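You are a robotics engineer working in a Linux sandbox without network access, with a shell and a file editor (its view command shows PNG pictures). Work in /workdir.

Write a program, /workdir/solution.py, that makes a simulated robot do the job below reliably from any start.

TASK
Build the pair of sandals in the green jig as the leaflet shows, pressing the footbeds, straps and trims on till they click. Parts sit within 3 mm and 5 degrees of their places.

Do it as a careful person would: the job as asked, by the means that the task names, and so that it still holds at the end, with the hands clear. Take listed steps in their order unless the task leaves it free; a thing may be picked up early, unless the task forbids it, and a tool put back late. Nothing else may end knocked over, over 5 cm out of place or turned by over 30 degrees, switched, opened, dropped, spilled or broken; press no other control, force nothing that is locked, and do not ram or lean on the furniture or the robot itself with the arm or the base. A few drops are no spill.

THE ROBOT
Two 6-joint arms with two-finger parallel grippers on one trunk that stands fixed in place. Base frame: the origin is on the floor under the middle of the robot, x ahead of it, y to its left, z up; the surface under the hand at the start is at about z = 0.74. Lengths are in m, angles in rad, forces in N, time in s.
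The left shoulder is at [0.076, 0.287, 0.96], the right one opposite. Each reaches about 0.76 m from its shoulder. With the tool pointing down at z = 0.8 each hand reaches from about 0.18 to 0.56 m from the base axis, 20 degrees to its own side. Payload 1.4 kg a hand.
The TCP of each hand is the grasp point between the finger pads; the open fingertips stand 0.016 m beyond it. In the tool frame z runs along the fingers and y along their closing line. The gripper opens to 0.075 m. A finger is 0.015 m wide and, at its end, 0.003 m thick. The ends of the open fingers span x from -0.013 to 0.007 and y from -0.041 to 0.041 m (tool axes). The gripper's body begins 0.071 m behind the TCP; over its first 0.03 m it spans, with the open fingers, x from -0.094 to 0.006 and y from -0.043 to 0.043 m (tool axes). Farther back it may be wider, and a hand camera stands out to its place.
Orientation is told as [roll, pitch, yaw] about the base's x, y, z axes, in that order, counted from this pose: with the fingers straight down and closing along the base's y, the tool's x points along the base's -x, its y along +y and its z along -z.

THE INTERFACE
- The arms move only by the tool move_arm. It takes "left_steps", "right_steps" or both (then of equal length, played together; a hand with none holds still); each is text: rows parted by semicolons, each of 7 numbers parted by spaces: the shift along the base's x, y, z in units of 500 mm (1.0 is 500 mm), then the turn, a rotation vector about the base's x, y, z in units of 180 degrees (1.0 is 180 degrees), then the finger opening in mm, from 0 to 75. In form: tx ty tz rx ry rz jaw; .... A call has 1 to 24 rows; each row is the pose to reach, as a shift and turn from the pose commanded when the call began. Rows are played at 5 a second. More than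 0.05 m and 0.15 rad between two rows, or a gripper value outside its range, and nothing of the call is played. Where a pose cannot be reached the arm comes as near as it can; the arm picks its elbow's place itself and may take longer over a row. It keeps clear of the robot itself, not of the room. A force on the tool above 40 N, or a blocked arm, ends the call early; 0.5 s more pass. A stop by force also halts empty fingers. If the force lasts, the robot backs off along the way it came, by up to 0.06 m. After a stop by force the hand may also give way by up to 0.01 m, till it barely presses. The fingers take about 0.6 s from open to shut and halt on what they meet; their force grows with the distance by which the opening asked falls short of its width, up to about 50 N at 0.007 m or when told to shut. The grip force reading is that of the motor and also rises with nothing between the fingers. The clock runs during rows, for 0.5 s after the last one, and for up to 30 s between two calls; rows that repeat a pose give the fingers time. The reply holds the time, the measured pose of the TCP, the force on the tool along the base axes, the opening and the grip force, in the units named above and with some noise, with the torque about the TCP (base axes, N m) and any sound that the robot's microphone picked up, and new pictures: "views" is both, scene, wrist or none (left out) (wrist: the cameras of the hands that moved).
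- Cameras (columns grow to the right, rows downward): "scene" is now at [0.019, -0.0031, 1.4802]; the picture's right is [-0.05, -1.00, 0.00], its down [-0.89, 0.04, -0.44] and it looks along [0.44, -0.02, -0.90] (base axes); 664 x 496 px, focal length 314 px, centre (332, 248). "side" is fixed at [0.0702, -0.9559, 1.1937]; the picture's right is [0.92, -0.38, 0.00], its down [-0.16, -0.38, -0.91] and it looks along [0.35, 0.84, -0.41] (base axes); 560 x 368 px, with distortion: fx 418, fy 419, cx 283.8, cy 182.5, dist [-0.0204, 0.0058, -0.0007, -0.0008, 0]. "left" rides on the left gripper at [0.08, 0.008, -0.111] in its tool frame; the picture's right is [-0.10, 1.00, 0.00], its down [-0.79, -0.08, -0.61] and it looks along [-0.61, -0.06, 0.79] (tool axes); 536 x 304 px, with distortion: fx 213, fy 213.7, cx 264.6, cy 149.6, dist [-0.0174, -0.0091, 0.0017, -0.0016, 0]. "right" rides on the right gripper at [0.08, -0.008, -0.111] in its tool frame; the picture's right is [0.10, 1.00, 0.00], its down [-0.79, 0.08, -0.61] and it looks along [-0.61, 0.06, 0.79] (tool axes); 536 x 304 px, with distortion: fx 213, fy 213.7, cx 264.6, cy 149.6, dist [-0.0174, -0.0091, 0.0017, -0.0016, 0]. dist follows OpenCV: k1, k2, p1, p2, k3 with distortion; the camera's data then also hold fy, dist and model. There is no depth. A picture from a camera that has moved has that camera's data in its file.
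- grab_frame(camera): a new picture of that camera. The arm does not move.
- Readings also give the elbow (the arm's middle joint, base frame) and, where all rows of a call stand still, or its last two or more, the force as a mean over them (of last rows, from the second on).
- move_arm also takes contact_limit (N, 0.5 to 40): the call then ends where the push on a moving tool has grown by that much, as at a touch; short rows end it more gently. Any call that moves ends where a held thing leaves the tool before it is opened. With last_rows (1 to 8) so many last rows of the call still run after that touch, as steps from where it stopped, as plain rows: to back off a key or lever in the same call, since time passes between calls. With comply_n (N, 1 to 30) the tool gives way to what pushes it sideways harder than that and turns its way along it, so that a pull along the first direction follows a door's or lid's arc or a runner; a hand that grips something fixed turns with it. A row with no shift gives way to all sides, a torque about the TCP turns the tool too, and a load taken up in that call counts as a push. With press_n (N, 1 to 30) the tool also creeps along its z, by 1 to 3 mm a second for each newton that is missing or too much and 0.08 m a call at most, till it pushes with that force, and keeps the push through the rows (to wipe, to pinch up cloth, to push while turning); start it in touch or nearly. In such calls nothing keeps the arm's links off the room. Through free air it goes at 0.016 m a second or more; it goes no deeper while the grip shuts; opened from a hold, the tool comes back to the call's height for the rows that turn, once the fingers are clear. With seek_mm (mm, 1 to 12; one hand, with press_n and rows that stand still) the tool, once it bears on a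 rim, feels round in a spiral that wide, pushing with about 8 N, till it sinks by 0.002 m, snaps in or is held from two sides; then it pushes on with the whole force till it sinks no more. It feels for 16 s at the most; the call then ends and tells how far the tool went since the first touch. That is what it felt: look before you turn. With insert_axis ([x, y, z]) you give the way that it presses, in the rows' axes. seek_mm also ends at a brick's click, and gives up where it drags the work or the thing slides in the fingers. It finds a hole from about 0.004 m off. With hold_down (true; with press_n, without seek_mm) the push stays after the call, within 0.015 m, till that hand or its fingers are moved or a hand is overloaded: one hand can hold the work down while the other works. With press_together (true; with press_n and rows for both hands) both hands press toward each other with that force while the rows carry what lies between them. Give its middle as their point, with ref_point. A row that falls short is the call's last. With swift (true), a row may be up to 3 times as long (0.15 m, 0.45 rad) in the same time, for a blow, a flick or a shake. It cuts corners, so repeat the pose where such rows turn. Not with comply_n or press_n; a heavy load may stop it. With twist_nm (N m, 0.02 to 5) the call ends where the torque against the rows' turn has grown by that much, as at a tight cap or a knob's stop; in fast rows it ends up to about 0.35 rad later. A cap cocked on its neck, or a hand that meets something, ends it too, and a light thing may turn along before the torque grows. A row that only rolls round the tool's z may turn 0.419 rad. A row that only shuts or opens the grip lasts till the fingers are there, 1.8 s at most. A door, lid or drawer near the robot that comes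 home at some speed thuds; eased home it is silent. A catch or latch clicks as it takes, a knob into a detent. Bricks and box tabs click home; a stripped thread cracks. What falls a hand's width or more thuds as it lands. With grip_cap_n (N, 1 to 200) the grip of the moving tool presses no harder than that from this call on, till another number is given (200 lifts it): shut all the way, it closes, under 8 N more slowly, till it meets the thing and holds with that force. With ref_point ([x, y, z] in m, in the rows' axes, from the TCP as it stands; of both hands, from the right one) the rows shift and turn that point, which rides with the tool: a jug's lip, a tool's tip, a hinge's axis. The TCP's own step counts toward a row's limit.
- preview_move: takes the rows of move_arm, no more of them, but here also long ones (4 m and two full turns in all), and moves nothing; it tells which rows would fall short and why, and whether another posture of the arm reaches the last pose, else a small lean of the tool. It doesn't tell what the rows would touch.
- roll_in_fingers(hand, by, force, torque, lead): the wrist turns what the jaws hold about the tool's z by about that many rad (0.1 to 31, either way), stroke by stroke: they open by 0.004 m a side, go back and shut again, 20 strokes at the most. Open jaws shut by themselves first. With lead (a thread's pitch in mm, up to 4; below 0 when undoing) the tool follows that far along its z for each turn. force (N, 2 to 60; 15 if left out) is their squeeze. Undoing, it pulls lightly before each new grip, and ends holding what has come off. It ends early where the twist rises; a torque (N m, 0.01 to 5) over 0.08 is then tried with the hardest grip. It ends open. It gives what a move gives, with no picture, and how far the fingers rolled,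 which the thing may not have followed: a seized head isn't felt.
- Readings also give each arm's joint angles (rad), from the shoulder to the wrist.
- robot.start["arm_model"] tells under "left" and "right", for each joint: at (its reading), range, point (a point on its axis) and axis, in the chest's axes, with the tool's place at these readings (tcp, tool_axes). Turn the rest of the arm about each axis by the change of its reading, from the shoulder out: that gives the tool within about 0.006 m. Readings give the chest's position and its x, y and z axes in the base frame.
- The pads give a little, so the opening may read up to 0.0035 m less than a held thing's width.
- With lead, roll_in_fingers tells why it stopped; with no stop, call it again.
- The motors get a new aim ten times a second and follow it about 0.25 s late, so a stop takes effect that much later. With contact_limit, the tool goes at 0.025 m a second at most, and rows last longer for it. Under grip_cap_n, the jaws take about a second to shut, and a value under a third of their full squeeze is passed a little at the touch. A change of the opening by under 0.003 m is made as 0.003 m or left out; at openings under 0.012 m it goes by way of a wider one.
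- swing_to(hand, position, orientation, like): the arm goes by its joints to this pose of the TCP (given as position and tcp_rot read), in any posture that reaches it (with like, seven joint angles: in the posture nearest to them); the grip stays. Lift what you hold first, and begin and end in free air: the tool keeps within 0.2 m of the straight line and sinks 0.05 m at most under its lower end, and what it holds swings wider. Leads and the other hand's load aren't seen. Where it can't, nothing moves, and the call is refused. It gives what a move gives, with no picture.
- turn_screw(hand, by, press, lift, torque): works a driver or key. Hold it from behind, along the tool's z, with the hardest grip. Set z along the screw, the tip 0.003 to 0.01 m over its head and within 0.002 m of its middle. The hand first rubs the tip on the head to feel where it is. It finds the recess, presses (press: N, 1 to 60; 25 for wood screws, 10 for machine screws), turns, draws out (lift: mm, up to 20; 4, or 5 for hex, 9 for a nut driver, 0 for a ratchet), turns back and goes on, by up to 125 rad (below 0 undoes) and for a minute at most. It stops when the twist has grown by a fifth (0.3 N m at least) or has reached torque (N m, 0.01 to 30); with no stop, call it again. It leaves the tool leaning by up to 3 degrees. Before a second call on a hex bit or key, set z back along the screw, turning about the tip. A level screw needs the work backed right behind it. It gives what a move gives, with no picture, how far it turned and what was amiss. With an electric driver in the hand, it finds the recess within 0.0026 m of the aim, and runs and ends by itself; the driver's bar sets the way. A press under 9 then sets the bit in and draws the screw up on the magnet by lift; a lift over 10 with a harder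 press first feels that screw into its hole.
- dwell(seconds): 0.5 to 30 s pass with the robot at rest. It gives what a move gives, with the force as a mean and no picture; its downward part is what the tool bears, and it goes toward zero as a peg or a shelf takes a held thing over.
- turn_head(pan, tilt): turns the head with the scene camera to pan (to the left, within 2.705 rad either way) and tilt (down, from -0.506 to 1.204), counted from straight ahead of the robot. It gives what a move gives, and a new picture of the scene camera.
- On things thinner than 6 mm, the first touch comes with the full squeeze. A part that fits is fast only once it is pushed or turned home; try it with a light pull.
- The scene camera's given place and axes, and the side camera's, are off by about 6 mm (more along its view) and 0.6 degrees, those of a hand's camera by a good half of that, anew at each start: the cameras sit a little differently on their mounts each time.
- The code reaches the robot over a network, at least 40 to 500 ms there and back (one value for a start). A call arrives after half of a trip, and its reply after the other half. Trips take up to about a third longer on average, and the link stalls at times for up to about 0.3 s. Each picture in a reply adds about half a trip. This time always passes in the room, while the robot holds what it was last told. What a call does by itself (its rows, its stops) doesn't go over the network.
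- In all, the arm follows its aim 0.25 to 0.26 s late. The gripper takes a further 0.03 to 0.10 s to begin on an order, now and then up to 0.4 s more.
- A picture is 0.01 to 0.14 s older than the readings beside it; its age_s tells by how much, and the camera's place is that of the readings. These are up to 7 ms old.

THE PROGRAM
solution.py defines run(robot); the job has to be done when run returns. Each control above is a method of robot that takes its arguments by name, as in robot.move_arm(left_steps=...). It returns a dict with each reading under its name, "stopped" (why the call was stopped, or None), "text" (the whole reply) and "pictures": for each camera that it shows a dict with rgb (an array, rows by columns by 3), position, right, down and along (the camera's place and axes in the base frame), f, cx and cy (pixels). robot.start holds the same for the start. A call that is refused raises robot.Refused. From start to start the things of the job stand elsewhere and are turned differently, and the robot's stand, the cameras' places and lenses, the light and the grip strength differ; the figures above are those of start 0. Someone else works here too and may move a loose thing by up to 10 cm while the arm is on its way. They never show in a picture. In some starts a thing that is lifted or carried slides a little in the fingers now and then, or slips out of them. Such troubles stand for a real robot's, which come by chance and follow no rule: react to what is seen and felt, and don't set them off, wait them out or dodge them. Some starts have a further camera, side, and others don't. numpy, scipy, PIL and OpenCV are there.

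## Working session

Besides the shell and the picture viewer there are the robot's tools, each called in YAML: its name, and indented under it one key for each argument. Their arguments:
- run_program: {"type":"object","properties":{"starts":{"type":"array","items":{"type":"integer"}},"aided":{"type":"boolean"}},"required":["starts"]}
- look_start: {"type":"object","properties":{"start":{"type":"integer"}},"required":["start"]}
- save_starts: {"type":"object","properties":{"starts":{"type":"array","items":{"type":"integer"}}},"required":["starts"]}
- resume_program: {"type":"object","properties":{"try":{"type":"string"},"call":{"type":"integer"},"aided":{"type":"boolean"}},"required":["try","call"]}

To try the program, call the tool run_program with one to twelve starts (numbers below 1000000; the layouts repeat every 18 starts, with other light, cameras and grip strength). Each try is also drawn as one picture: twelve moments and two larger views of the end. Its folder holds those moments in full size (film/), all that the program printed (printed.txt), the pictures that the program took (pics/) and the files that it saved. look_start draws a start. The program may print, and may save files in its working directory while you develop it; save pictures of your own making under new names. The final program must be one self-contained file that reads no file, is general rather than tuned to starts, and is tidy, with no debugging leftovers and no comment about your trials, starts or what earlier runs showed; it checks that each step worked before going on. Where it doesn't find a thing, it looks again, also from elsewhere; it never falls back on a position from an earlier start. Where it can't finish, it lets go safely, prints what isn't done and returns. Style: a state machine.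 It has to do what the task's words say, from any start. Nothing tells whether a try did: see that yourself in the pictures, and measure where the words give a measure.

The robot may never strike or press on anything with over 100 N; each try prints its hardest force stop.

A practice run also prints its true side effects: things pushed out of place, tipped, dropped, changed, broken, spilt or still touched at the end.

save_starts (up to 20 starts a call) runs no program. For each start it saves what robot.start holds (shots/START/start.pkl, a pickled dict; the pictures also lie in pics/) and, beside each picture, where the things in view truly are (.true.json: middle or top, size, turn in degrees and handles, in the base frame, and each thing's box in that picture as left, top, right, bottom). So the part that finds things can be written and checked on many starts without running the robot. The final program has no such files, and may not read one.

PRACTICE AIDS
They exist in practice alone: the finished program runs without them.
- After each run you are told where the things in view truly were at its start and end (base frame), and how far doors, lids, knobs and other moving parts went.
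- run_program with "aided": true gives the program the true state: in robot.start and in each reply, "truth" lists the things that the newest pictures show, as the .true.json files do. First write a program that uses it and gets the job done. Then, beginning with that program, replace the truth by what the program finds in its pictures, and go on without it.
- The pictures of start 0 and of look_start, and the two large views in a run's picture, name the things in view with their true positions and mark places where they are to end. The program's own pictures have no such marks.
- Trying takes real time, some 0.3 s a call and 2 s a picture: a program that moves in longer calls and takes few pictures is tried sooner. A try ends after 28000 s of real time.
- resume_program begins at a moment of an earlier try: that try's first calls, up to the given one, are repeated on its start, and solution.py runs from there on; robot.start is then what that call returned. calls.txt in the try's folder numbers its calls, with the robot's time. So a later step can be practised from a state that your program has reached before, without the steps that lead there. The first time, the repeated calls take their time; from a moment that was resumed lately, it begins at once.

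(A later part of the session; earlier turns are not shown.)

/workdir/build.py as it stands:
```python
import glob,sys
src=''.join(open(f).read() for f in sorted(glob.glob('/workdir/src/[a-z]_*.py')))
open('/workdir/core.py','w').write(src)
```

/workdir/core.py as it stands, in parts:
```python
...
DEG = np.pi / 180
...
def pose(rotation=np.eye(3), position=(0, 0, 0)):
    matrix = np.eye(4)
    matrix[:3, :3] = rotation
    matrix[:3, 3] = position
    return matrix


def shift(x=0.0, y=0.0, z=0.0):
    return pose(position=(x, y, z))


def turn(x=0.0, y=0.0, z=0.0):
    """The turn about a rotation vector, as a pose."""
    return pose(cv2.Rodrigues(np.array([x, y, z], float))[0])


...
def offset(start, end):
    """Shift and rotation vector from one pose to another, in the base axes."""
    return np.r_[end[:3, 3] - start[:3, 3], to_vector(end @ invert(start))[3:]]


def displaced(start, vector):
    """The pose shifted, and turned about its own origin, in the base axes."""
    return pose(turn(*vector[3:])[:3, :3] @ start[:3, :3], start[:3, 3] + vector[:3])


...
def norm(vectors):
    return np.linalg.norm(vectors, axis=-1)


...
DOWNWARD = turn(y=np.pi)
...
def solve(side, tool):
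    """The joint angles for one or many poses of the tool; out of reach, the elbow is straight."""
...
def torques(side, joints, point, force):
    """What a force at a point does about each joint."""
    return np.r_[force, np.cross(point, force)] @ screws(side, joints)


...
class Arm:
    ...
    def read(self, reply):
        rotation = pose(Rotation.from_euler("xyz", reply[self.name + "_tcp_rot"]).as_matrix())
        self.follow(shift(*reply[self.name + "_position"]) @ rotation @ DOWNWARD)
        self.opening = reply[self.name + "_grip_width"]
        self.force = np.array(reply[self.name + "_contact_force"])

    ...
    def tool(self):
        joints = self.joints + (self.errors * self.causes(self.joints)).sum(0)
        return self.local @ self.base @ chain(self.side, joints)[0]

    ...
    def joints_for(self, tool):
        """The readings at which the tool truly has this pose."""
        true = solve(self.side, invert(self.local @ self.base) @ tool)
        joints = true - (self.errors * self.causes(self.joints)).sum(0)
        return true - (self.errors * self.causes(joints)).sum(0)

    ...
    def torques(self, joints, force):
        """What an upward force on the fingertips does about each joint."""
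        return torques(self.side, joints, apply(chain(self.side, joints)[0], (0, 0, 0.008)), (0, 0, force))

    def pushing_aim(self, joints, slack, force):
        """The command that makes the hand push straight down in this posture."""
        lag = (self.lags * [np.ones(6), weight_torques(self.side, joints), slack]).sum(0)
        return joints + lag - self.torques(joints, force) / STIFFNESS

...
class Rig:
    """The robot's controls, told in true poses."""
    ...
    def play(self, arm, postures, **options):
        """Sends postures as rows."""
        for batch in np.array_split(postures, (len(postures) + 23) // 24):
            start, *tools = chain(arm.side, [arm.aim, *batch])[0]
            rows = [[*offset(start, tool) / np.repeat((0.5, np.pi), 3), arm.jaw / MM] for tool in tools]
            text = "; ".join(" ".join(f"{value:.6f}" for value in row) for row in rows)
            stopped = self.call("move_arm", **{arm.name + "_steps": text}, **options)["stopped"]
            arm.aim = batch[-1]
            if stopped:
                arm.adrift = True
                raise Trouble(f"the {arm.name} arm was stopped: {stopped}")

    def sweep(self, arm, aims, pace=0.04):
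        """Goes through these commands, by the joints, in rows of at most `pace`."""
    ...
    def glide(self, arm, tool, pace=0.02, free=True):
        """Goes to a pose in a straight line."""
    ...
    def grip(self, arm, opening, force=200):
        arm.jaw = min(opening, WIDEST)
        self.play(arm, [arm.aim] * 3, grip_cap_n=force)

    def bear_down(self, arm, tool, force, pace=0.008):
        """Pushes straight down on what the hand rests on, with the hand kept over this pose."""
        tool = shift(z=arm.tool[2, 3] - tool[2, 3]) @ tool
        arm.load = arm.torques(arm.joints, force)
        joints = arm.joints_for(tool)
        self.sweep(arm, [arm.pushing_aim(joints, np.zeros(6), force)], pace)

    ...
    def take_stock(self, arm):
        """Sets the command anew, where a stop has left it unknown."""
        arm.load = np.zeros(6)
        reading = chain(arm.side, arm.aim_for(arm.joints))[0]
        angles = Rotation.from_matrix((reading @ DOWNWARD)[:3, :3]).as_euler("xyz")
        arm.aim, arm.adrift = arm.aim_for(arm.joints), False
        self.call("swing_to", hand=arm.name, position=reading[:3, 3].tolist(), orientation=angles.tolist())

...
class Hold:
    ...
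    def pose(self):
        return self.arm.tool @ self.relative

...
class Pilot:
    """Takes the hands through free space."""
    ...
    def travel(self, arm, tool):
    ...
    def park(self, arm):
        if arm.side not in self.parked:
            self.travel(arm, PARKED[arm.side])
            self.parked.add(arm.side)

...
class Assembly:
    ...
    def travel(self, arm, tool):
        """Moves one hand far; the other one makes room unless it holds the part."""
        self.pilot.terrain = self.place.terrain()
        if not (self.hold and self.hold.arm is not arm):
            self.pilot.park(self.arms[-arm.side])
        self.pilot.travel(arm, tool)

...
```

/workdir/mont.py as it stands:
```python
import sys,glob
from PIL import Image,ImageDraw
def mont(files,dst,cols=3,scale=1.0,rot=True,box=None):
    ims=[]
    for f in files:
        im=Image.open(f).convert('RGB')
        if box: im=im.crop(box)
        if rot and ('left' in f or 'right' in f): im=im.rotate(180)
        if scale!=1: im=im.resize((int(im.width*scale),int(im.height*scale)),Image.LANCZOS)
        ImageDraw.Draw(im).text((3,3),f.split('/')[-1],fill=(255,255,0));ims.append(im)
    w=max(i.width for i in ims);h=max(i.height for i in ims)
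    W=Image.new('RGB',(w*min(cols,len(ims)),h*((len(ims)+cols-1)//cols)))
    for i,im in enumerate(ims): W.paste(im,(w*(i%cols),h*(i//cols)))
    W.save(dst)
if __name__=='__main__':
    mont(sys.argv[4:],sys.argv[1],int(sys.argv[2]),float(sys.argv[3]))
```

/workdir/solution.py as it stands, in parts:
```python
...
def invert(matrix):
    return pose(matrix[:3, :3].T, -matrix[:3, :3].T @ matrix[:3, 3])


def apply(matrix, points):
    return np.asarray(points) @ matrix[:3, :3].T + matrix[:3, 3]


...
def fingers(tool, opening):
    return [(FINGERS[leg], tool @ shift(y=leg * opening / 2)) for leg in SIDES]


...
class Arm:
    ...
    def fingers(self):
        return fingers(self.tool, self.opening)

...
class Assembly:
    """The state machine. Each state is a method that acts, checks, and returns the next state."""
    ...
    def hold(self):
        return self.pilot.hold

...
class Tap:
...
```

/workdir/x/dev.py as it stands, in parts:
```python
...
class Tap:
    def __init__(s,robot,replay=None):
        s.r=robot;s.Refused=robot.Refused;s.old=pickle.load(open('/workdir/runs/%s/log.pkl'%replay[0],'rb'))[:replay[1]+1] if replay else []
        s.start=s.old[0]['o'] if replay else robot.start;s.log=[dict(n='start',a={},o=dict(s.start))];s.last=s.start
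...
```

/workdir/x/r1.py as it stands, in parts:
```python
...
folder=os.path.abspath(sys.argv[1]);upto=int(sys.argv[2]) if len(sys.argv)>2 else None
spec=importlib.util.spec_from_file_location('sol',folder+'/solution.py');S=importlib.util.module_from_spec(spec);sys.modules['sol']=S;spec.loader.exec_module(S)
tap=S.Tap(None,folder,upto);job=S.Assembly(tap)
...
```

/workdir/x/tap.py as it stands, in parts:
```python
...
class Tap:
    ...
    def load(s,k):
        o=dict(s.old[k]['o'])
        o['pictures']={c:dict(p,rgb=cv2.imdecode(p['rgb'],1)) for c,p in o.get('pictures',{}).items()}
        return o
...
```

View /workdir/runs/023_start3/film.png

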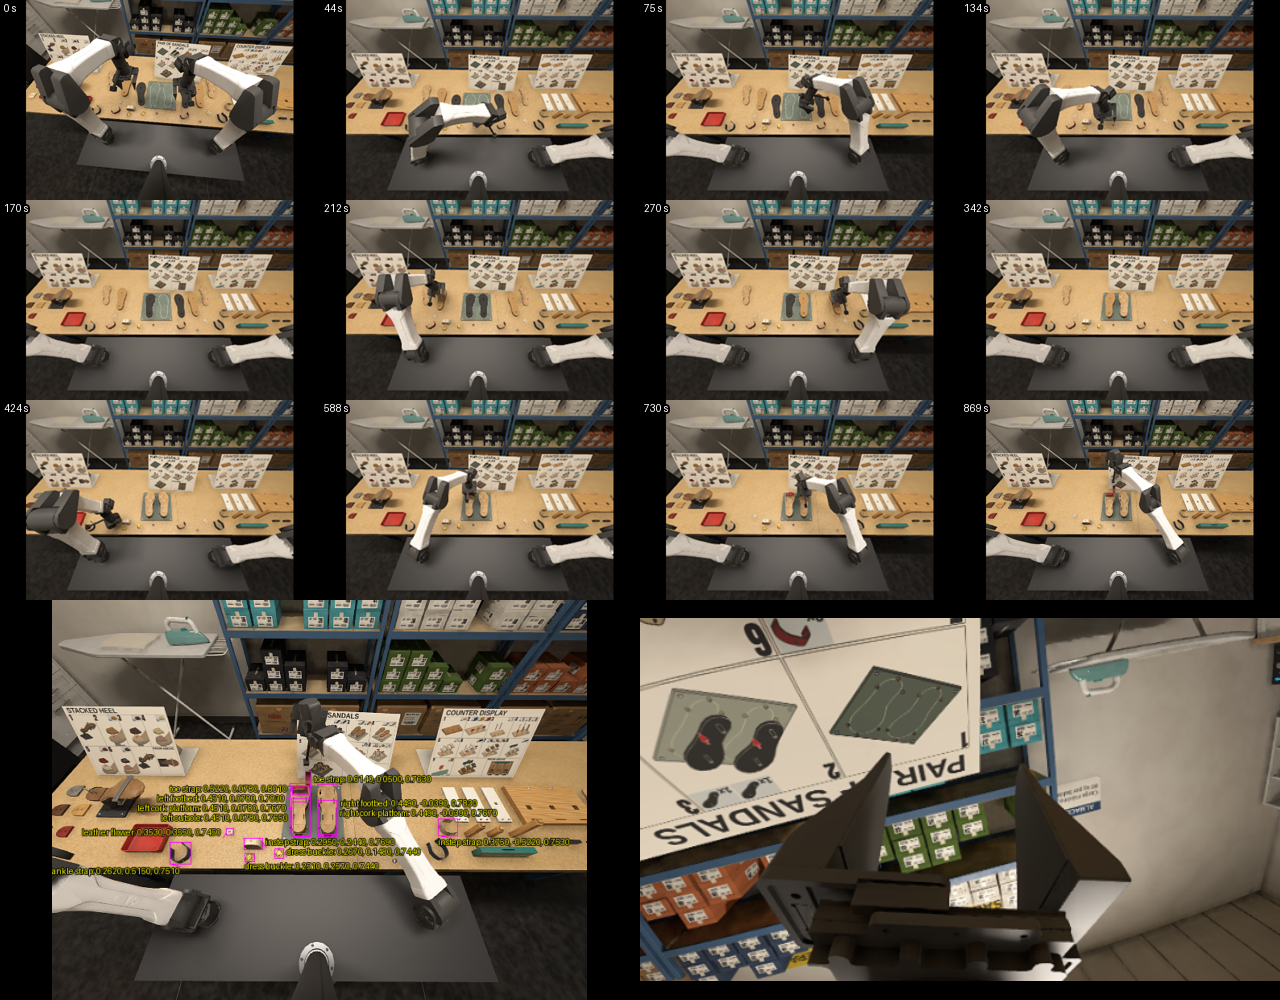

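```bash
cd /workdir && cat > x/b1.py <<'EOF'
from lay import *
import sys
log=pickle.load(open('/workdir/runs/023_start3/log.pkl','rb'))
def rd(o,n): return shift(*o[n+'_position'])@pose(Rotation.from_euler('xyz',o[n+'_tcp_rot']).as_matrix())@DOWNWARD
for k0,k1,n in((226,231,'right'),(330,338,'right'),(291,297,'left'),(147,153,'right')):
    sd=1 if n=='left' else -1
    cmd=rd(log[k0]['o'],n)
    for k in range(k0+1,k1+1):
        e=log[k]
        if e['n']!='move_arm': print(k,e['n']);continue
        rows=np.array([[float(v) for v in r.split()] for r in e['a'][n+'_steps'].split(';')])
        cmd=displaced(cmd,rows[-1,:6]*np.repeat((.5,np.pi),3));r=rd(e['o'],n);d=offset(r,cmd)
        print(k,len(rows),'cmd-read mm',d[:3]*1000,'mrad',d[3:]*1000,'joints',(solve(sd,cmd)-solve(sd,r))*1000,'f',e['o'][n+'_contact_force'],'STOP' if e['o']['stopped'] else '')
    print('q',solve(sd,r))
print(log[230]['o']['text'])
EOF
cd x; python3 b1.py; grep -v "    fit" ../runs/023_start7/trace.txt | grep -v "measure\|lower\|cpu 0$" | cut -c1-150 | head -120
```

```text
227 24 cmd-read mm [ -9.2  -6.9 -15.9] mrad [-34.6  49.2   3.6] joints [-0.1 20.7 -0.8 41.  11.   3.5] f [-0.7, -1.1, 0.9] 
228 grab_frame
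229 7 cmd-read mm [-32.9 -24.5 -53.9] mrad [-98.7 154.1  16.8] joints [-1.6 58.3 40.9 81.8 44.1  5.2] f [1.8, -1.3, 7.5] 
230 7 cmd-read mm [-65.1 -46.1 -90.5] mrad [-179.5  296.3   32.2] joints [ -1.3 102.   64.2 174.5  90.4   9.6] f [1.7, 0.6, 0.1] STOP
231 swing_to
q [ 0.8  1.  -0.4  0.3 -0.5  0.6]
331 24 cmd-read mm [-7.2 -4.8 -4.7] mrad [-21.6  34.5   1.8] joints [-0.7  8.  -3.8 36.   0.6 -2.5] f [-0.2, -1.9, 0.3] 
332 grab_frame
333 5 cmd-read mm [-27.9 -12.6 -32.1] mrad [-56.6 117.    6.6] joints [ 3.1 46.5 25.8 57.1 13.4  0.8] f [-3.0, -1.7, 7.5] 
334 5 cmd-read mm [-47.3 -25.4 -54.2] mrad [-93.7 203.8   5.9] joints [-3.1 84.4 43.9 94.2 28.6 -1.3] f [-2.9, -2.5, 14.1] 
335 5 cmd-read mm [-68.5 -33.2 -72.8] mrad [-129.7  283.8    9.4] joints [  2.2 124.5  54.5 131.   38.5   1.2] f [-0.7, 0.6, 19.7] 
336 5 cmd-read mm [-89.7 -44.9 -90.4] mrad [-163.6  357.7    7.1] joints [  1.1 157.3  86.2 147.5  47.2   2.1] f [-0.9, -0.2, 24.9] 
337 4 cmd-read mm [-120.2  -60.8 -113.7] mrad [-212.3  472.9    7.1] joints [ -0.3 201.6 118.8 194.4  65.5   1.9] f [1.5, 1.1, 3.1] STOP
338 swing_to
q [ 0.5  0.9 -0.3  0.6 -0.2  0.5]
292 24 cmd-read mm [-4.2  2.2 -2. ] mrad [ 1.5 15.5 -9.7] joints [ 2.  -5.4 17.2  1.1 -8.5 10.1] f [0.5, 0.0, 1.0] 
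293 grab_frame
294 5 cmd-read mm [-19.1   9.9 -30.2] mrad [37.1 89.6 -2.8] joints [ 2.8 48.2 26.9 21.  -8.6  3.9] f [-4.3, 2.0, 7.1] 
295 4 cmd-read mm [-35.4  16.1 -52. ] mrad [ 66.1 157.   -5.1] joints [  0.7  87.6  43.8  37.9 -13.1   3.8] f [0.7, -0.2, 14.0] 
296 4 cmd-read mm [-51.4  24.  -70.8] mrad [ 98.6 218.3  -3.2] joints [ -0.  123.4  61.4  54.1 -11.2   1.7] f [1.2, 0.1, 20.2] 
297 5 cmd-read mm [-1.7  1.6 -3.2] mrad [11.1  7.5 -4.3] joints [-0.8  6.2  0.4  4.2  5.4  5.1] f [0.3, 0.1, 0.1] 
q [-0.5  1.  -0.5  0.9  0.2 -0.4]
148 24 cmd-read mm [-4.  -2.4 -4.6] mrad [-17.3  23.6   4.1] joints [  1.1  17.9 -12.   23.1  -1.1  -3.1] f [-1.5, -0.4, -0.2] 
149 grab_frame
150 3 cmd-read mm [-11.6  -8.5 -21.5] mrad [-39.3  44.5   5.2] joints [ 1.9 38.2 25.1 -5.  -7.9 -4. ] f [-2.9, -1.7, 7.3] 
151 3 cmd-read mm [-20.4 -15.4 -37.4] mrad [-67.2  79.2   3.1] joints [  1.4  69.8  40.8  -7.7 -12.2  -2.6] f [-1.1, 0.2, 13.0] 
152 3 cmd-read mm [-29.8 -22.7 -52.4] mrad [-96.3 116.    5.3] joints [  1.  103.5  51.6  -5.7 -16.   -4.9] f [0.6, 2.7, 18.9] 
153 4 cmd-read mm [-0.8 -1.5  1.4] mrad [1.1 4.4 5.5] joints [-2.8 -4.9  3.3  3.8  4.2 -7.8] f [-1.3, -1.5, -1.9] 
q [ 0.6  0.8 -0.2  0.8 -0.1  0.7]
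clock: 479.4
left_position: [0.1211, 0.5945, 1.0044]
left_tcp_rot: [0.032, 0.01, 1.272]
left_contact_force: [0.3, -1.1, -0.9]
left_moment: [-0.01, -0.01, -0.04]
left_grip_width: 0.0175
left_finger_force: 0.2
left_joint angles: [-1.339, 0.293, 0.0, 1.395, 1.463, 1.604, -0.066]
left_elbow: [0.0822, 0.394, 1.213]
right_position: [0.5168, 0.0736, 0.8035]
right_tcp_rot: [0.035, -0.812, -0.045]
right_contact_force: [1.7, 0.6, 0.1]
right_moment: [0.01, -0.06, 0.0]
right_grip_width: 0.0636
right_finger_force: 54.4
right_joint angles: [0.792, 1.005, 0.0, 1.178, 0.319, 2.114, 0.641]
right_elbow: [0.2312, -0.1271, 1.1011]
right joints allow a turn about the tool's z of: [1.396, -2.793]
chest position: [-0.0001, -0.0, 0.9601]
chest axes: [[1.0, 0.0, 0.0], [0.0, 1.0, 0.0], [0.0, 0.0, 1.0]]
head pan, tilt: [0.0, 1.002]
stops so far: 1
stopped in row 7 (right hand): the arm was blocked (hand on something outside); the commanded pose is now the measured one
   5    8s survey missing dome cpu 21
  33   90s calibrate missing dome cpu 26
  35  117s search missing dome cpu 2
  38  126s search missing dome cpu 1
  40  130s search missing dome cpu 1
  42  134s search missing  cpu 1
  47  148s approach  cpu 2
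  58  164s !! inspect there is no way to go on with the outsole
  60  168s search missing  cpu 3
  62  174s approach  cpu 2
  72  189s !! inspect the outsole is not held as it should be
  74  194s search missing  cpu 2
  76  200s approach  cpu 1
 100  236s approach  cpu 2
 102  240s approach  cpu 2
 104  243s approach  cpu 1
 120  261s align  cpu 1
 127  278s approach  cpu 1
 153  320s approach  cpu 1
 175  352s approach  cpu 1
 202  388s     bear_down 8 [ 0.2 -0.4  0.2 -1.2 -2.6 -0.5] f [1.1 0.5 8.3]
 203  389s     bear_down 14 [ 0.3 -0.6  0.3 -0.8 -0.3 -1.4] f [-4.4 -1.4 13.1]
 204  390s     bear_down 20 [-0.1 -0.2 -0.1 -2.2  0.  -3.2] f [ 0.3  0.5 17.6]
 205  392s     bear_down 0.5 [ 0.7  0.2 -1.  -4.  -1.6 -3.3] f [ 1.1 -0.3 -1.4]
 211  405s approach  cpu 1
 227  424s align  cpu 1
 230  431s     bear_down 8 [ 0.1 -0.1 -0.3 -0.5  0.8  0.2] f [-1.6  1.1  5.7]
 231  433s     bear_down 14 [-0.1  0.1 -0.1  0.3  1.5  1.9] f [ 0.3 -1.5 11.6]
 232  434s     bear_down 20 [-1.5  0.2 -1.7 -2.5  5.5 -0.2] f [-2.1  1.7 19. ]
 233  436s     bear_down 0.5 [ 0.4 -0.8 -1.2 -3.3  4.3  1. ] f [ 1.9 -1.6 -1.3]
 236  439s choose toe side 1 arm 1 at [430.5 417.1 752. ] tilt 0 cpu 1
 238  444s approach  cpu 1
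 245  453s inspect pass w=2.2 cpu 1
 261  484s hand_over  cpu 1
 269  493s align  cpu 1
 272  501s     bear_down 8 [ 1.4 -0.1  0.6  4.9 -4.9 -1.9] f [-2.6 -0.9  6.7]
 273  503s     bear_down 14 [ 0.3  0.6  0.2 -3.7 -7.   1.4] f [-2.7 -0.4 13. ]
 274  504s     bear_down 0.5 [ 0.8  0.2 -1.1 -5.8 -4.7 -0.7] f [ 2.4  0.3 -0.9]
 277  508s choose toe side -1 arm -1 at [ 349.  -535.7  752. ] tilt 0 cpu 1
 279  514s approach  cpu 1
 286  522s inspect rest w=63.2 cpu 1
 293  538s choose toe side -1 arm 1 at [305.4 -79.6 752. ] tilt 0 cpu 1
 298  553s approach  cpu 1
 307  563s inspect pass w=2.2 cpu 1
 319  590s hand_over  cpu 1
 320  590s inspect rest w=63.2 cpu 1
 328  603s approach  cpu 1
 345  626s     bear_down 8 [ 0.5  0.4  0.  -2.7 -2.  -1.6] f [-0.7  0.   7.7]
 346  628s     bear_down 14 [ 0.7  0.2  0.1 -3.5 -5.7 -3.3] f [-4.9 -1.4 13.2]
 347  629s     bear_down 0.5 [-0.1  0.1 -2.7 -8.  -3.9 -1.7] f [-6.2 -2.6 -1.2]
 352  637s search missing instep cpu 3
 354  644s search missing  cpu 4
 354  644s choose instep side -1 arm -1 at [ 336.5 -632.3  753. ] tilt 45 cpu 1
 356  653s !! approach the instep is not where it was seen
 356  653s approach  cpu 2
 358  659s search missing  cpu 3
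 358  659s choose instep side -1 arm -1 at [ 338.6 -631.3  753. ] tilt 45 cpu 1
 360  667s !! approach the instep is not where it was seen
 360  667s approach  cpu 2
 362  674s search missing  cpu 2
 362  674s choose instep side -1 arm -1 at [ 340.1 -632.5  753. ] tilt 45 cpu 1
 364  681s !! approach the instep is not where it was seen
 364  681s approach  cpu 2
 366  687s search missing  cpu 3
 366  687s choose instep side -1 arm -1 at [ 337.6 -633.4  753. ] tilt 45 cpu 1
 368  693s !! approach the instep is not where it was seen
 368  693s approach  cpu 2
 370  699s search missing  cpu 3
 370  699s choose instep side -1 arm -1 at [ 336.8 -632.5  753. ] tilt 45 cpu 1
 372  706s !! approach the instep is not where it was seen
 372  706s approach  cpu 2
 374  713s search missing  cpu 4
 374  713s choose instep side -1 arm -1 at [ 338.7 -631.8  753. ] tilt 45 cpu 1
 376  721s !! approach the instep is not where it was seen
 376  721s approach  cpu 2
 378  728s search missing  cpu 3
 378  728s choose instep side -1 arm -1 at [ 338.8 -631.2  753. ] tilt 45 cpu 1
 380  735s !! approach the instep is not where it was seen
 380  735s approach  cpu 2
 382  742s search missing  cpu 3
 382  742s choose instep side -1 arm -1 at [ 338.4 -630.7  753. ] tilt 45 cpu 1
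 384  751s !! approach the instep is not where it was seen
 384  751s approach  cpu 2
 386  757s search missing  cpu 2
 386  757s choose instep side -1 arm -1 at [ 338.2 -632.9  753. ] tilt 45 cpu 1
 388  762s !! approach the instep is not where it was seen
 388  762s approach  cpu 2
```

```bash
cd /workdir && cat > x/b2.py <<'EOF'
from lay import *
import sys
def rd(o,n): return shift(*o[n+'_position'])@pose(Rotation.from_euler('xyz',o[n+'_tcp_rot']).as_matrix())@DOWNWARD
np.set_printoptions(precision=0)
for run in sys.argv[1:]:
  log=pickle.load(open('/workdir/runs/%s/log.pkl'%run,'rb'))
  cmd={n:rd(log[0]['o'],n) for n in('left','right')}
  for k,e in enumerate(log):
    for n,sd in(('left',1),('right',-1)):
        if e['n']=='swing_to' and e['a']['hand']==n: cmd[n]=shift(*e['a']['position'])@pose(Rotation.from_euler('xyz',e['a']['orientation']).as_matrix())@DOWNWARD
        if e['n']!='move_arm' or n+'_steps' not in e['a']: continue
        rows=np.array([[float(v) for v in r.split()] for r in e['a'][n+'_steps'].split(';')])
        before=cmd[n];cmd[n]=displaced(before,rows[-1,:6]*np.repeat((.5,np.pi),3));r=rd(e['o'],n);d=offset(r,cmd[n]);st=e['o']['stopped']
        if norm(d[:3])>.095 or st: print(k,len(rows),'lag %.0f mm %.0f mrad'%(norm(d[:3])*1000,norm(d[3:])*1000),'step %.0f'%(norm(rows[-1,:3])*500),'joints',(solve(sd,cmd[n])-solve(sd,r))*1000,'fz',e['o'][n+'_contact_force'][2],st[:16] if st else '', 'dt %.1f'%(e['o']['clock']-log[k-1]['o'].get('clock',0)))
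        if st: cmd[n]=r
EOF
cd x; python3 b2.py 023_start3 023_start7; ls ../runs | tr '\n' ' '
```

```text
230 7 lag 120 mm 346 mrad step 48 joints [  2.  99.  66. 175.  85.  11.] fz 0.1 stopped in row 7 dt 2.8
245 7 lag 116 mm 338 mrad step 48 joints [ -2.  98.  58. 176.  93.  15.] fz 0.8 stopped in row 7 dt 2.7
258 7 lag 118 mm 340 mrad step 48 joints [ -2.  99.  62. 175.  91.  18.] fz 0.3 stopped in row 7 dt 2.6
335 5 lag 108 mm 313 mrad step 33 joints [  1. 131.  56. 124.  42.   5.] fz 19.7  dt 1.8
336 5 lag 138 mm 394 mrad step 32 joints [ -0. 165.  87. 141.  51.   6.] fz 24.9  dt 1.8
337 4 lag 179 mm 519 mrad step 31 joints [ -2. 210. 118. 188.  69.   6.] fz 3.1 stopped in row 4 dt 1.6
351 5 lag 109 mm 313 mrad step 33 joints [  1. 125.  70. 116.  42.   4.] fz 18.7  dt 1.7
352 4 lag 136 mm 397 mrad step 31 joints [ -0. 162.  84. 149.  53.   4.] fz 26.0  dt 1.6
353 4 lag 178 mm 518 mrad step 31 joints [  1. 206. 118. 189.  69.   4.] fz 3.2 stopped in row 4 dt 1.7
368 5 lag 108 mm 311 mrad step 33 joints [  0. 126.  65. 118.  39.   4.] fz 21.1  dt 1.8
369 5 lag 137 mm 391 mrad step 32 joints [ -1. 162.  89. 138.  49.   5.] fz 25.5  dt 1.8
370 4 lag 177 mm 509 mrad step 31 joints [ -2. 202. 130. 174.  66.   3.] fz 3.3 stopped in row 4 dt 1.8
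384 5 lag 109 mm 317 mrad step 32 joints [ -3. 125.  68. 122.  43.   4.] fz 18.2  dt 1.9
385 4 lag 137 mm 394 mrad step 32 joints [  0. 156.  93. 143.  51.   7.] fz 24.8  dt 1.5
386 4 lag 179 mm 519 mrad step 32 joints [ -5. 205. 124. 187.  70.   5.] fz 3.4 stopped in row 4 dt 1.9
401 5 lag 110 mm 318 mrad step 33 joints [ -1. 125.  70. 122.  43.   6.] fz 19.4  dt 1.7
402 5 lag 137 mm 402 mrad step 32 joints [ -0. 161.  85. 154.  57.   7.] fz 26.3  dt 1.8
403 4 lag 179 mm 527 mrad step 32 joints [ -3. 207. 118. 198.  74.   6.] fz 4.9 stopped in row 4 dt 1.9
417 5 lag 111 mm 321 mrad step 33 joints [  0. 126.  70. 123.  47.   5.] fz 18.8  dt 1.8
418 5 lag 138 mm 402 mrad step 32 joints [ -0. 158.  89. 152.  59.   5.] fz 24.3  dt 1.8
419 5 lag 181 mm 528 mrad step 32 joints [ -2. 206. 125. 192.  80.   4.] fz 3.7 stopped in row 5 dt 2.0
433 5 lag 112 mm 324 mrad step 34 joints [ -3. 125.  72. 125.  48.   5.] fz 19.8  dt 1.8
434 5 lag 140 mm 408 mrad step 32 joints [ -3. 161.  91. 153.  62.   6.] fz 25.0  dt 1.7
435 4 lag 181 mm 533 mrad step 31 joints [ -7. 204. 125. 199.  82.   4.] fz 3.5 stopped in row 4 dt 1.8
451 5 lag 109 mm 315 mrad step 33 joints [ -3. 119.  74. 120.  44.   1.] fz 18.4  dt 1.7
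452 5 lag 136 mm 399 mrad step 32 joints [ -1. 156.  88. 152.  56.   3.] fz 26.1  dt 1.8
453 4 lag 177 mm 525 mrad step 31 joints [ -8. 201. 119. 200.  77.   1.] fz 3.0 stopped in row 4 dt 2.0
467 5 lag 110 mm 314 mrad step 33 joints [ -2. 123.  72. 117.  41.   4.] fz 19.9  dt 1.7
468 4 lag 137 mm 396 mrad step 32 joints [  1. 157.  92. 143.  54.   3.] fz 24.5  dt 1.6
469 4 lag 178 mm 519 mrad step 31 joints [ -3. 201. 126. 188.  70.   3.] fz 4.2 stopped in row 4 dt 1.8
472 22 lag 102 mm 198 mrad step 202 joints [  -5.  -40.  -31. -135.  -14.  -33.] fz 1.2  dt 3.1
273 6 lag 101 mm 290 mrad step 45 joints [ -5.  98.  50. 138.  61.   6.] fz 13.0  dt 1.8
002_start1 003_start1 004_start1 005_start12 006_start1 006_start10 006_start13 007_start13 008_start1 009_start3 010_start3 011_start3 012_start3 013_start3 014_start3 015_start3 016_start3 017_start3 018_start3 019_start3 020_start3 021_start3 022_start3 023_start3 023_start7 
```

```bash
cd /workdir && cat > x/rp.py <<'EOF'
# replay(folder,upto) -> (module, job, tap): replays a log with the run's own solution.py; hook(job,tap,S) may patch things
import sys,os,pickle,importlib.util,hashlib
def load(folder):
    folder='/workdir/runs/'+folder
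    spec=importlib.util.spec_from_file_location('sol',folder+'/solution.py');S=importlib.util.module_from_spec(spec);sys.modules['sol']=S;spec.loader.exec_module(S)
    return S,folder
def replay(folder,upto=None,hook=None):
    S,folder=load(folder);tap=S.Tap(None,folder,upto);job=S.Assembly(tap)
    if hook: hook(job,tap,S)
    try: job.run()
    except SystemExit as e: print(e)
    return S,job,tap
EOF
cat > x/b3.py <<'EOF'
from rp import *
import numpy as np
def hook(job,tap,S):
    m=job.measure
    def g():
        r=m()
        if job.part.kind=='toe':
            T=S.invert(job.hold.relative);pts=np.vstack([S.apply(p,s.points) for s,p in S.fingers(T,job.hold.arm.opening)])
            print(len(tap.log)-1,'lowest finger z %.1f'%(pts[:,2].min()*1000),'tool in part',T[:3,3]*1000,'axis',T[:3,2]*100,flush=True)
        return r
    job.measure=g
replay('023_start3',350,hook)
EOF
cd x; export OMP_NUM_THREADS=1; python3 b3.py & sed -i 's/>.095 or st/>.085 or st/' b2.py; python3 b2.py 016_start3 015_start3 017_start3 018_start3 2>&1 | tail -30; wait
```

```text
122 3 lag 91 mm 273 mrad step 20 joints [ -3. 124.  63.  86. -24.  -5.] fz 24.8  dt 1.4
123 3 lag 104 mm 313 mrad step 20 joints [ -3. 139.  80.  94. -27.  -4.] fz 28.5  dt 1.4
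158 3 lag 98 mm 204 mrad step 20 joints [ -0. 156.  86. -39.  14.  -4.] fz 27.2  dt 1.4
144 3 lag 58 mm 75 mrad step 0 joints [ -10.  -47. -168.  292.   15.   16.] fz -1.0 stopped in row 3 dt 6.4
156 6 lag 122 mm 91 mrad step 31 joints [ -49.    7. -554.  617.   49.  -52.] fz 0.5  dt 2.1
157 8 lag 141 mm 32 mrad step 29 joints [  -55.   368. -1195.   841.    17.   -44.] fz 2.9  dt 2.3
158 3 lag 144 mm 18 mrad step 37 joints [  -51.   284. -1000.   711.    -1.   -40.] fz 1.7  dt 1.4
159 2 lag 151 mm 21 mrad step 12 joints [ -45.  267. -991.  698.    2.  -35.] fz 0.7  dt 1.2
160 9 lag 152 mm 29 mrad step 4 joints [ -42.  272. -996.  690.    3.  -28.] fz -1.0  dt 2.6
161 3 lag 161 mm 153 mrad step 0 joints [  -52.   323. -1202.  1002.    37.   -80.] fz 9.9  dt 19.7
162 6 lag 186 mm 103 mrad step 25 joints [  -58.   358. -1367.  1065.    39.  -103.] fz 4.8  dt 2.0
163 7 lag 202 mm 49 mrad step 30 joints [  -59.   298. -1196.   912.    29.   -85.] fz 0.9  dt 2.2
164 3 lag 215 mm 23 mrad step 29 joints [  -58.   225. -1043.   780.    20.   -79.] fz 0.2 stopped in row 3 dt 1.2
206 3 lag 89 mm 253 mrad step 17 joints [ -2. 148.  68.  36. -16.   1.] fz 30.0  dt 1.4
Traceback (most recent call last):
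  File "/workdir/x/b2.py", line 6, in <module>
    log=pickle.load(open('/workdir/runs/%s/log.pkl'%run,'rb'))
                    ~~~~^^^^^^^^^^^^^^^^^^^^^^^^^^^^^^^^^^^^^
FileNotFoundError: [Errno 2] No such file or directory: '/workdir/runs/017_start3/log.pkl'
Setback: the footbed is not held as it should be
222 lowest finger z 7.1 tool in part [ 9.3 -0.  22.4] axis [-73.8  -1.1 -67.5]
224 lowest finger z 7.1 tool in part [ 9.3 -0.1 22.4] axis [-73.8  -1.  -67.5]
228 lowest finger z 7.0 tool in part [ 9.2 -0.1 22.4] axis [-73.9  -1.2 -67.3]
Setback: the right arm was stopped: stopped in row 7 (right hand): the arm was blocked (hand on something outside); the commanded pose is now the measured one
236 lowest finger z 7.1 tool in part [ 9.2 -0.1 22.4] axis [-74.2  -0.9 -67.1]
239 lowest finger z 7.0 tool in part [ 9.1 -0.1 22.3] axis [-73.8  -0.8 -67.5]
243 lowest finger z 6.9 tool in part [ 9.1 -0.  22.4] axis [-74.   -1.2 -67.2]
Setback: the right arm was stopped: stopped in row 7 (right hand): the arm was blocked (hand on something outside); the commanded pose is now the measured one
251 lowest finger z 7.1 tool in part [ 9.2 -0.1 22.4] axis [-74.   -0.9 -67.2]
253 lowest finger z 7.0 tool in part [ 9.2 -0.1 22.4] axis [-73.8  -0.9 -67.5]
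256 lowest finger z 7.0 tool in part [ 9.1 -0.1 22.4] axis [-73.9  -1.1 -67.4]
Setback: the right arm was stopped: stopped in row 7 (right hand): the arm was blocked (hand on something outside); the commanded pose is now the measured one
286 lowest finger z 10.1 tool in part [-3.6 -0.1 27. ] axis [ 31.2   0.6 -95. ]
289 lowest finger z 9.8 tool in part [-3.4 -0.1 26.8] axis [ 31.6   0.9 -94.9]
293 lowest finger z 9.8 tool in part [-3.3 -0.1 26.8] axis [ 31.1   0.7 -95. ]
327 lowest finger z 7.0 tool in part [ 9.4  0.1 23.7] axis [-47.   -0.9 -88.3]
329 lowest finger z 7.1 tool in part [ 9.3  0.2 23.8] axis [-47.   -1.2 -88.2]
332 lowest finger z 6.9 tool in part [ 9.3  0.2 23.7] axis [-47.4  -1.6 -88. ]
Setback: the right arm was stopped: stopped in row 4 (right hand): the arm was blocked (hand on something outside); the commanded pose is now the measured one
343 lowest finger z 7.1 tool in part [ 9.5  0.1 23.8] axis [-46.9  -1.1 -88.3]
345 lowest finger z 7.2 tool in part [ 9.5  0.2 23.9] axis [-47.   -1.2 -88.2]
348 lowest finger z 6.9 tool in part [ 9.5  0.3 23.8] axis [-47.4  -1.8 -88. ]
log ends
```

```bash
cd /workdir && ls runs/023_start3/pics | grep png | tr '\n' ' ' | tail -c 900; python3 mont.py v/a.png 3 1.0 runs/023_start3/pics/{228,293,332,348}_*.png runs/023_start7/pics/{056,070,356}_*.png 2>&1; ls runs/023_start7/pics | grep png | tr '\n' ' ' | head -c 600
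```

```text
g 243_right.png 252_right.png 255_right.png 257_right.png 262_right.png 267_right.png 270_right.png 273_right.png 277_right.png 283_right.png 286_right.png 288_right.png 291_right.png 296_right.png 299_right.png 308_left.png 312_left.png 319_left.png 323_left.png 326_left.png 330_left.png 338_left.png 340_left.png 342_left.png 344_left.png 349_left.png 351_left.png 354_right.png 356_right.png 363_right.png 366_right.png 368_right.png 371_right.png 380_right.png 383_right.png 385_right.png 388_right.png 396_right.png 401_right.png 403_right.png 406_right.png 414_right.png 417_right.png 419_right.png 422_right.png 431_right.png 434_right.png 436_right.png 440_right.png 448_right.png 451_right.png 453_right.png 457_right.png 465_right.png 468_right.png 470_right.png 473_right.png 482_right.png 485_right.png 487_right.png 492_right.png 500_right.png 503_right.png 505_right.png 508_right.png Traceback (most recent call last):
  File "/workdir/mont.py", line 16, in <module>
    mont(sys.argv[4:],sys.argv[1],int(sys.argv[2]),float(sys.argv[3]))
    ~~~~^^^^^^^^^^^^^^^^^^^^^^^^^^^^^^^^^^^^^^^^^^^^^^^^^^^^^^^^^^^^^^
  File "/workdir/mont.py", line 6, in mont
    im=Image.open(f).convert('RGB')
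       ~~~~~~~~~~^^^
    fp = builtins.open(filename, "rb")
FileNotFoundError: [Errno 2] No such file or directory: 'runs/023_start3/pics/293_*.png'
000_left.png 000_right.png 000_scene.png 000_side.png 001_left.png 003_right.png 006_scene.png 010_left.png 013_left.png 015_left.png 018_left.png 021_left.png 023_left.png 028_right.png 030_right.png 033_right.png 035_right.png 038_right.png 040_right.png 043_scene.png 046_left.png 050_right.png 053_right.png 055_right.png 062_left.png 065_left.png 071_left.png 077_left.png 079_left.png 082_left.png 087_left.png 093_left.png 096_left.png 098_left.png 103_left.png 108_left.png 110_left.png 117_left.png 122_right.png 124_right.png 127_right.png 129_right.png 133_right.png 139_right.png 142_righ
```

```bash
cd /workdir && cat > x/e9.py <<'EOF'
np.set_printoptions(precision=0,suppress=True,linewidth=200)
def run(robot):
    rig=Rig(robot);arm=rig.arms[-1];pilot=Pilot(rig);pilot.park(rig.arms[1]);rig.grip(arm,0)
    def show(t,o=None): print(t,'lag',(arm.aim-arm.joints)*1000,'f',arm.force,'p',arm.tool[:3,3]*1000)
    for tilt,x,mode in((45,.45,0),(12,.43,0),(45,.45,1),(12,.43,1),(12,.43,2)):
        T=shift(x,0.02,0.762)@turn(z=.68)@turn(y=-tilt*DEG)@DOWNWARD
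        pilot.travel(arm,shift(z=.04)@T);rig.glide(arm,shift(z=-.012)@T,.005,free=False);anchor=arm.tool
        print('--',tilt,mode)
        try:
            for F in (np.arange(8,40,2) if mode==0 else (8,14,20,26,30) if mode==1 else (10,20)):
                if mode==1:
                    arm.load=arm.torques(arm.joints,F);j=arm.joints_for(shift(z=arm.tool[2,3]-anchor[2,3])@anchor)
                    rig.play(arm,np.linspace(arm.aim,arm.pushing_aim(j,np.zeros(6),F),8)[1:],press_n=float(F),insert_axis=[0,0,-1])
                else: rig.bear_down(arm,anchor,F)
                show(F)
            if mode==2:
                for k in range(3):
                    rig.play(arm,[arm.aim]*10,press_n=30,insert_axis=[-.5,-.4,-.77],hold_down=True);show('press')
        except (Trouble,robot.Refused) as e: print(F,e);show('stop')
        rig.take_stock(arm);show('stock');rig.glide(arm,shift(z=.04)@T,.01,free=False);show('up')
EOF
python3 build.py; cat core.py x/e9.py > solution.py
```

```text
(no output)
```

run_program:
  starts: [3]
  aided: true

```text
start 3: the program ran to its end; ended at 98 s after 51 calls; force stops 0; side effects: none; picture: runs/024_start3/film.png
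truly, at the start (base frame, m): left outsole middle [0.447, 0.193, 0.757], turned -79.0 degrees; left cork platform middle [0.468, -0.3, 0.75], turned -90.0 degrees; right outsole middle [0.457, -0.181, 0.757], turned -88.0 degrees; right cork platform middle [0.52, 0.337, 0.75], turned -86.0 degrees; left footbed middle [0.567, 0.485, 0.745], turned -76.0 degrees; toe strap middle [0.269, 0.359, 0.752], turned -57.0 degrees; leather flower middle [0.353, 0.355, 0.745], turned 125.0 degrees; instep strap middle [0.295, 0.244, 0.769], turned -90.0 degrees; dress buckle middle [0.251, 0.257, 0.744], turned 88.0 degrees; ankle strap middle [0.262, 0.515, 0.751], turned -52.0 degrees; dome stud middle [0.278, 0.043, 0.746], turned -61.0 degrees; right footbed middle [0.567, -0.418, 0.745], turned -97.0 degrees; toe strap middle [0.269, -0.173, 0.752], turned -64.0 degrees; leather flower middle [0.313, -0.363, 0.745], turned 131.0 degrees; instep strap middle [0.375, -0.522, 0.753], turned 178.0 degrees; dress buckle middle [0.267, 0.148, 0.744], turned -23.0 degrees
truly, at the end (base frame, m): left outsole middle [0.447, 0.193, 0.757], turned -79.0 degrees; left cork platform middle [0.468, -0.3, 0.75], turned -90.0 degrees; right outsole middle [0.457, -0.181, 0.757], turned -88.0 degrees; right cork platform middle [0.52, 0.337, 0.75], turned -86.0 degrees; left footbed middle [0.567, 0.485, 0.745], turned -76.0 degrees; toe strap middle [0.269, 0.359, 0.752], turned -57.0 degrees; leather flower middle [0.353, 0.355, 0.745], turned 125.0 degrees; instep strap middle [0.295, 0.244, 0.769], turned -90.0 degrees; dress buckle middle [0.251, 0.257, 0.744], turned 88.0 degrees; ankle strap middle [0.262, 0.515, 0.751], turned -52.0 degrees; dome stud middle [0.278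, 0.043, 0.746], turned -61.0 degrees; right footbed middle [0.567, -0.418, 0.745], turned -97.0 degrees; toe strap middle [0.269, -0.173, 0.752], turned -64.0 degrees; leather flower middle [0.313, -0.363, 0.745], turned 131.0 degrees; instep strap middle [0.375, -0.522, 0.753], turned 178.0 degrees; dress buckle middle [0.267, 0.148, 0.744], turned -23.0 degrees
-1.  0. 23.] p [429.  21. 762.]
24 lag [  1. 142.  72.  18.  -1.   1.] f [ 1.  1. 24.] p [428.  20. 761.]
26 lag [ -3. 156.  77.  19.  -1.  -1.] f [ 1.  0. 26.] p [428.  20. 761.]
28 lag [ -0. 170.  78.  22.  -1.   1.] f [-0.  0. 29.] p [428.  20. 761.]
30 lag [ -1. 171.  88.  20.   0.   0.] f [-1. -1. 29.] p [427.  18. 757.]
32 the right arm was stopped: stopped in row 2 (right hand): the arm was blocked (hand on something outside); the commanded pose is now the measured one
stop lag [  0. 205. 112.   7.  -4.  -1.] f [1. 2. 2.] p [432.  23. 767.]
stock lag [ 0. -4. -0. -6.  1.  2.] f [-0. -1. -0.] p [429.  21. 763.]
up lag [ -0.  -6. -17.  11.  -4.   0.] f [ 0.  0. -1.] p [430.  18. 799.]
-- 45 1
8 lag [  1.  42.  33. 120.  -1.   2.] f [0. 1. 8.] p [449.  18. 755.]
14 lag [ -1.  76.  55. 206.   3.   4.] f [-2. -1. 17.] p [449.  18. 756.]
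20 the right arm was stopped: stopped in row 7 (right hand): the arm was blocked (hand on something outside); the commanded pose is now the measured one
stop lag [ -1. 117.  77. 325.   3.  -1.] f [-0.  0.  0.] p [456.  24. 764.]
stock lag [ 1. -1.  3. -3. -1.  0.] f [ 0. -0. -0.] p [450.  19. 756.]
up lag [  1. -11.  -4.   5.  -1.  -2.] f [ 1.  0. -1.] p [452.  21. 802.]
-- 12 1
8 lag [-0. 48. 21. 12.  0.  6.] f [ 0.  1. 10.] p [429.  19. 761.]
14 lag [ 1. 75. 51.  7.  1.  2.] f [-3. -3. 16.] p [430.  19. 761.]
20 lag [ -1. 108.  75.   4.   5.   5.] f [-2. -2. 22.] p [430.  19. 762.]
26 lag [ -1. 137.  93.   3.   6.   4.] f [-2. -2. 27.] p [428.  17. 759.]
30 the right arm was stopped: stopped in row 7 (right hand): the arm was blocked (hand on something outside); the commanded pose is now the measured one
stop lag [ -2. 179. 112.   1.   4.   4.] f [1. 0. 2.] p [432.  21. 767.]
stock lag [  2.  -9.   7. -12.  -3.  -3.] f [-2. -2. -1.] p [430.  20. 764.]
up lag [ 2. -8. -1. -0.  3.  1.] f [ 3.  5. -1.] p [432.  20. 804.]
-- 12 2
10 lag [-0. 59. 35.  4. -1.  2.] f [-3. -2. 11.] p [430.  19. 761.]
20 lag [ -0. 126.  48.  29.   2.   1.] f [-1.  1. 21.] p [430.  19. 762.]
press lag [  -2.  183. -101.  169.    2.    2.] f [ 0. -1. 31.] p [426.  16. 754.]
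20 the right arm was stopped: stopped in row 2 (right hand): the arm was blocked (hand on something outside); the commanded pose is now the measured one
stop lag [  -4.  205. -103.  180.   -1.    1.] f [ 1. -0.  1.] p [430.  20. 764.]
stock lag [ 2. -4.  5. -4. -0. -1.] f [ 1. -1. -0.] p [428.  19. 761.]
up lag [  1.  10. -15.  11.  -1.  -0.] f [-2. -1.  0.] p [430.  20. 802.]
```

```bash
cd /workdir && head -32 runs/024_start3/printed.txt; cat runs/024_start3/calls.txt | cut -c1-60,400-700 | tail -22
```

```text
-- 45 0
8 lag [  0.  48.  35. 114.   5.   4.] f [-0.  0.  7.] p [452.  21. 755.]
10 lag [ -2.  55.  41. 149.   9.   5.] f [-0.  1.  9.] p [451.  21. 755.]
12 lag [ -3.  67.  45. 183.   7.   5.] f [-1. -1. 11.] p [451.  21. 755.]
14 the right arm was stopped: stopped in row 3 (right hand): the arm was blocked (hand on something outside); the commanded pose is now the measured one
stop lag [ -1.  84.  52. 266.   7.   3.] f [ 0.  0. -1.] p [460.  28. 765.]
stock lag [ 1. -3.  3. -3. -4. -4.] f [ 2.  1. -1.] p [455.  24. 758.]
up lag [ 1. -8. -6.  8. -1.  6.] f [-3. -2.  0.] p [451.  20. 803.]
-- 12 0
8 lag [ 0. 50. 29.  3. -1. -1.] f [3. 2. 8.] p [430.  21. 762.]
10 lag [-1. 63. 27. 15. -2. -1.] f [ 2.  1. 11.] p [429.  21. 762.]
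12 lag [-1. 75. 33. 16.  0. -2.] f [-1. -1. 12.] p [429.  21. 762.]
14 lag [-2. 84. 44. 13. -0. -2.] f [-2. -1. 14.] p [429.  21. 762.]
16 lag [ 1. 96. 51. 15. -2. -0.] f [ 1.  2. 17.] p [430.  21. 762.]
18 lag [ -1. 104.  62.  12.  -2.  -0.] f [-2. -1. 18.] p [429.  21. 762.]
20 lag [ -3. 123.  56.  24.   0.  -1.] f [-2. -1. 20.] p [429.  21. 762.]
22 lag [ -0. 134.  65.  22.  -0.   1.] f [-1.  0. 23.] p [429.  21. 762.]
24 lag [  1. 142.  72.  18.  -1.   1.] f [ 1.  1. 24.] p [428.  20. 761.]
26 lag [ -3. 156.  77.  19.  -1.  -1.] f [ 1.  0. 26.] p [428.  20. 761.]
28 lag [ -0. 170.  78.  22.  -1.   1.] f [-0.  0. 29.] p [428.  20. 761.]
30 lag [ -1. 171.  88.  20.   0.   0.] f [-1. -1. 29.] p [427.  18. 757.]
32 the right arm was stopped: stopped in row 2 (right hand): the arm was blocked (hand on something outside); the commanded pose is now the measured one
stop lag [  0. 205. 112.   7.  -4.  -1.] f [1. 2. 2.] p [432.  23. 767.]
stock lag [ 0. -4. -0. -6.  1.  2.] f [-0. -1. -0.] p [429.  21. 763.]
up lag [ -0.  -6. -17.  11.  -4.   0.] f [ 0.  0. -1.] p [430.  18. 799.]
-- 45 1
8 lag [  1.  42.  33. 120.  -1.   2.] f [0. 1. 8.] p [449.  18. 755.]
14 lag [ -1.  76.  55. 206.   3.   4.] f [-2. -1. 17.] p [449.  18. 756.]
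20 the right arm was stopped: stopped in row 7 (right hand): the arm was blocked (hand on something outside); the commanded pose is now the measured one
stop lag [ -1. 117.  77. 325.   3.  -1.] f [-0.  0.  0.] p [456.  24. 764.]
stock lag [ 1. -1.  3. -3. -1.  0.] f [ 0. -0. -0.] p [450.  19. 756.]
up lag [  1. -11.  -4.   5.  -1.  -2.] f [ 1.  0. -1.] p [452.  21. 802.]
30 54.8 s move_arm
31 57.0 s move_arm
32 59.7 s move_arm
33 60.7 s swing_to
34 62.9 s move_arm
35 65.3 s move_arm
36 68.6 s move_arm
37 70.8 s move_arm
38 73.0 s move_arm
39 75.1 s move_arm
40 77.4 s move_arm
41 79.5 s move_arm
42 80.5 s swing_to
43 82.2 s move_arm
44 83.8 s move_arm
45 87.2 s move_arm
46 88.9 s move_arm
47 91.0 s move_arm
48 93.7 s move_arm
49 94.8 s move_arm
50 95.8 s swing_to
51 97.6 s move_arm
```

```bash
cd /workdir && cat > x/e9.py <<'EOF'
np.set_printoptions(precision=0,suppress=True,linewidth=200)
def run(robot):
    rig=Rig(robot);arm=rig.arms[-1];pilot=Pilot(rig);pilot.park(rig.arms[1]);rig.grip(arm,0)
    def show(t,o=None): print(t,'lag',(arm.aim-arm.joints)*1000,'f',arm.force,'p',arm.tool[:3,3]*1000)
    for tilt,x,yaw,pace in((12,.43,.68,.008),(12,.43,.68,.016),(28,.5,0,.012),(45,.5,0,.012)):
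        T=shift(x,0.02,0.762)@turn(z=yaw)@turn(y=-tilt*DEG)@DOWNWARD
        pilot.travel(arm,shift(z=.04)@T);rig.glide(arm,shift(z=-.012)@T,.005,free=False);anchor=arm.tool
        print('--',tilt,pace)
        try:
            rig.bear_down(arm,anchor,6);show(6);base=arm.aim;low=arm.tool
            for F in (20,26,32,36,40,44,48):
                keep=arm.load;arm.load=arm.torques(arm.joints,F);j=arm.joints_for(low);arm.load=keep
                peak=arm.pushing_aim(j,np.zeros(6),F);print('  peak',(peak-arm.joints)*1000)
                rig.sweep(arm,[peak,base],pace);show(F)
        except (Trouble,robot.Refused) as e: print(F,e);show('stop')
        rig.take_stock(arm);rig.glide(arm,shift(z=.04)@T,.01,free=False)
EOF
cat core.py x/e9.py > solution.py
```

```text
(no output)
```

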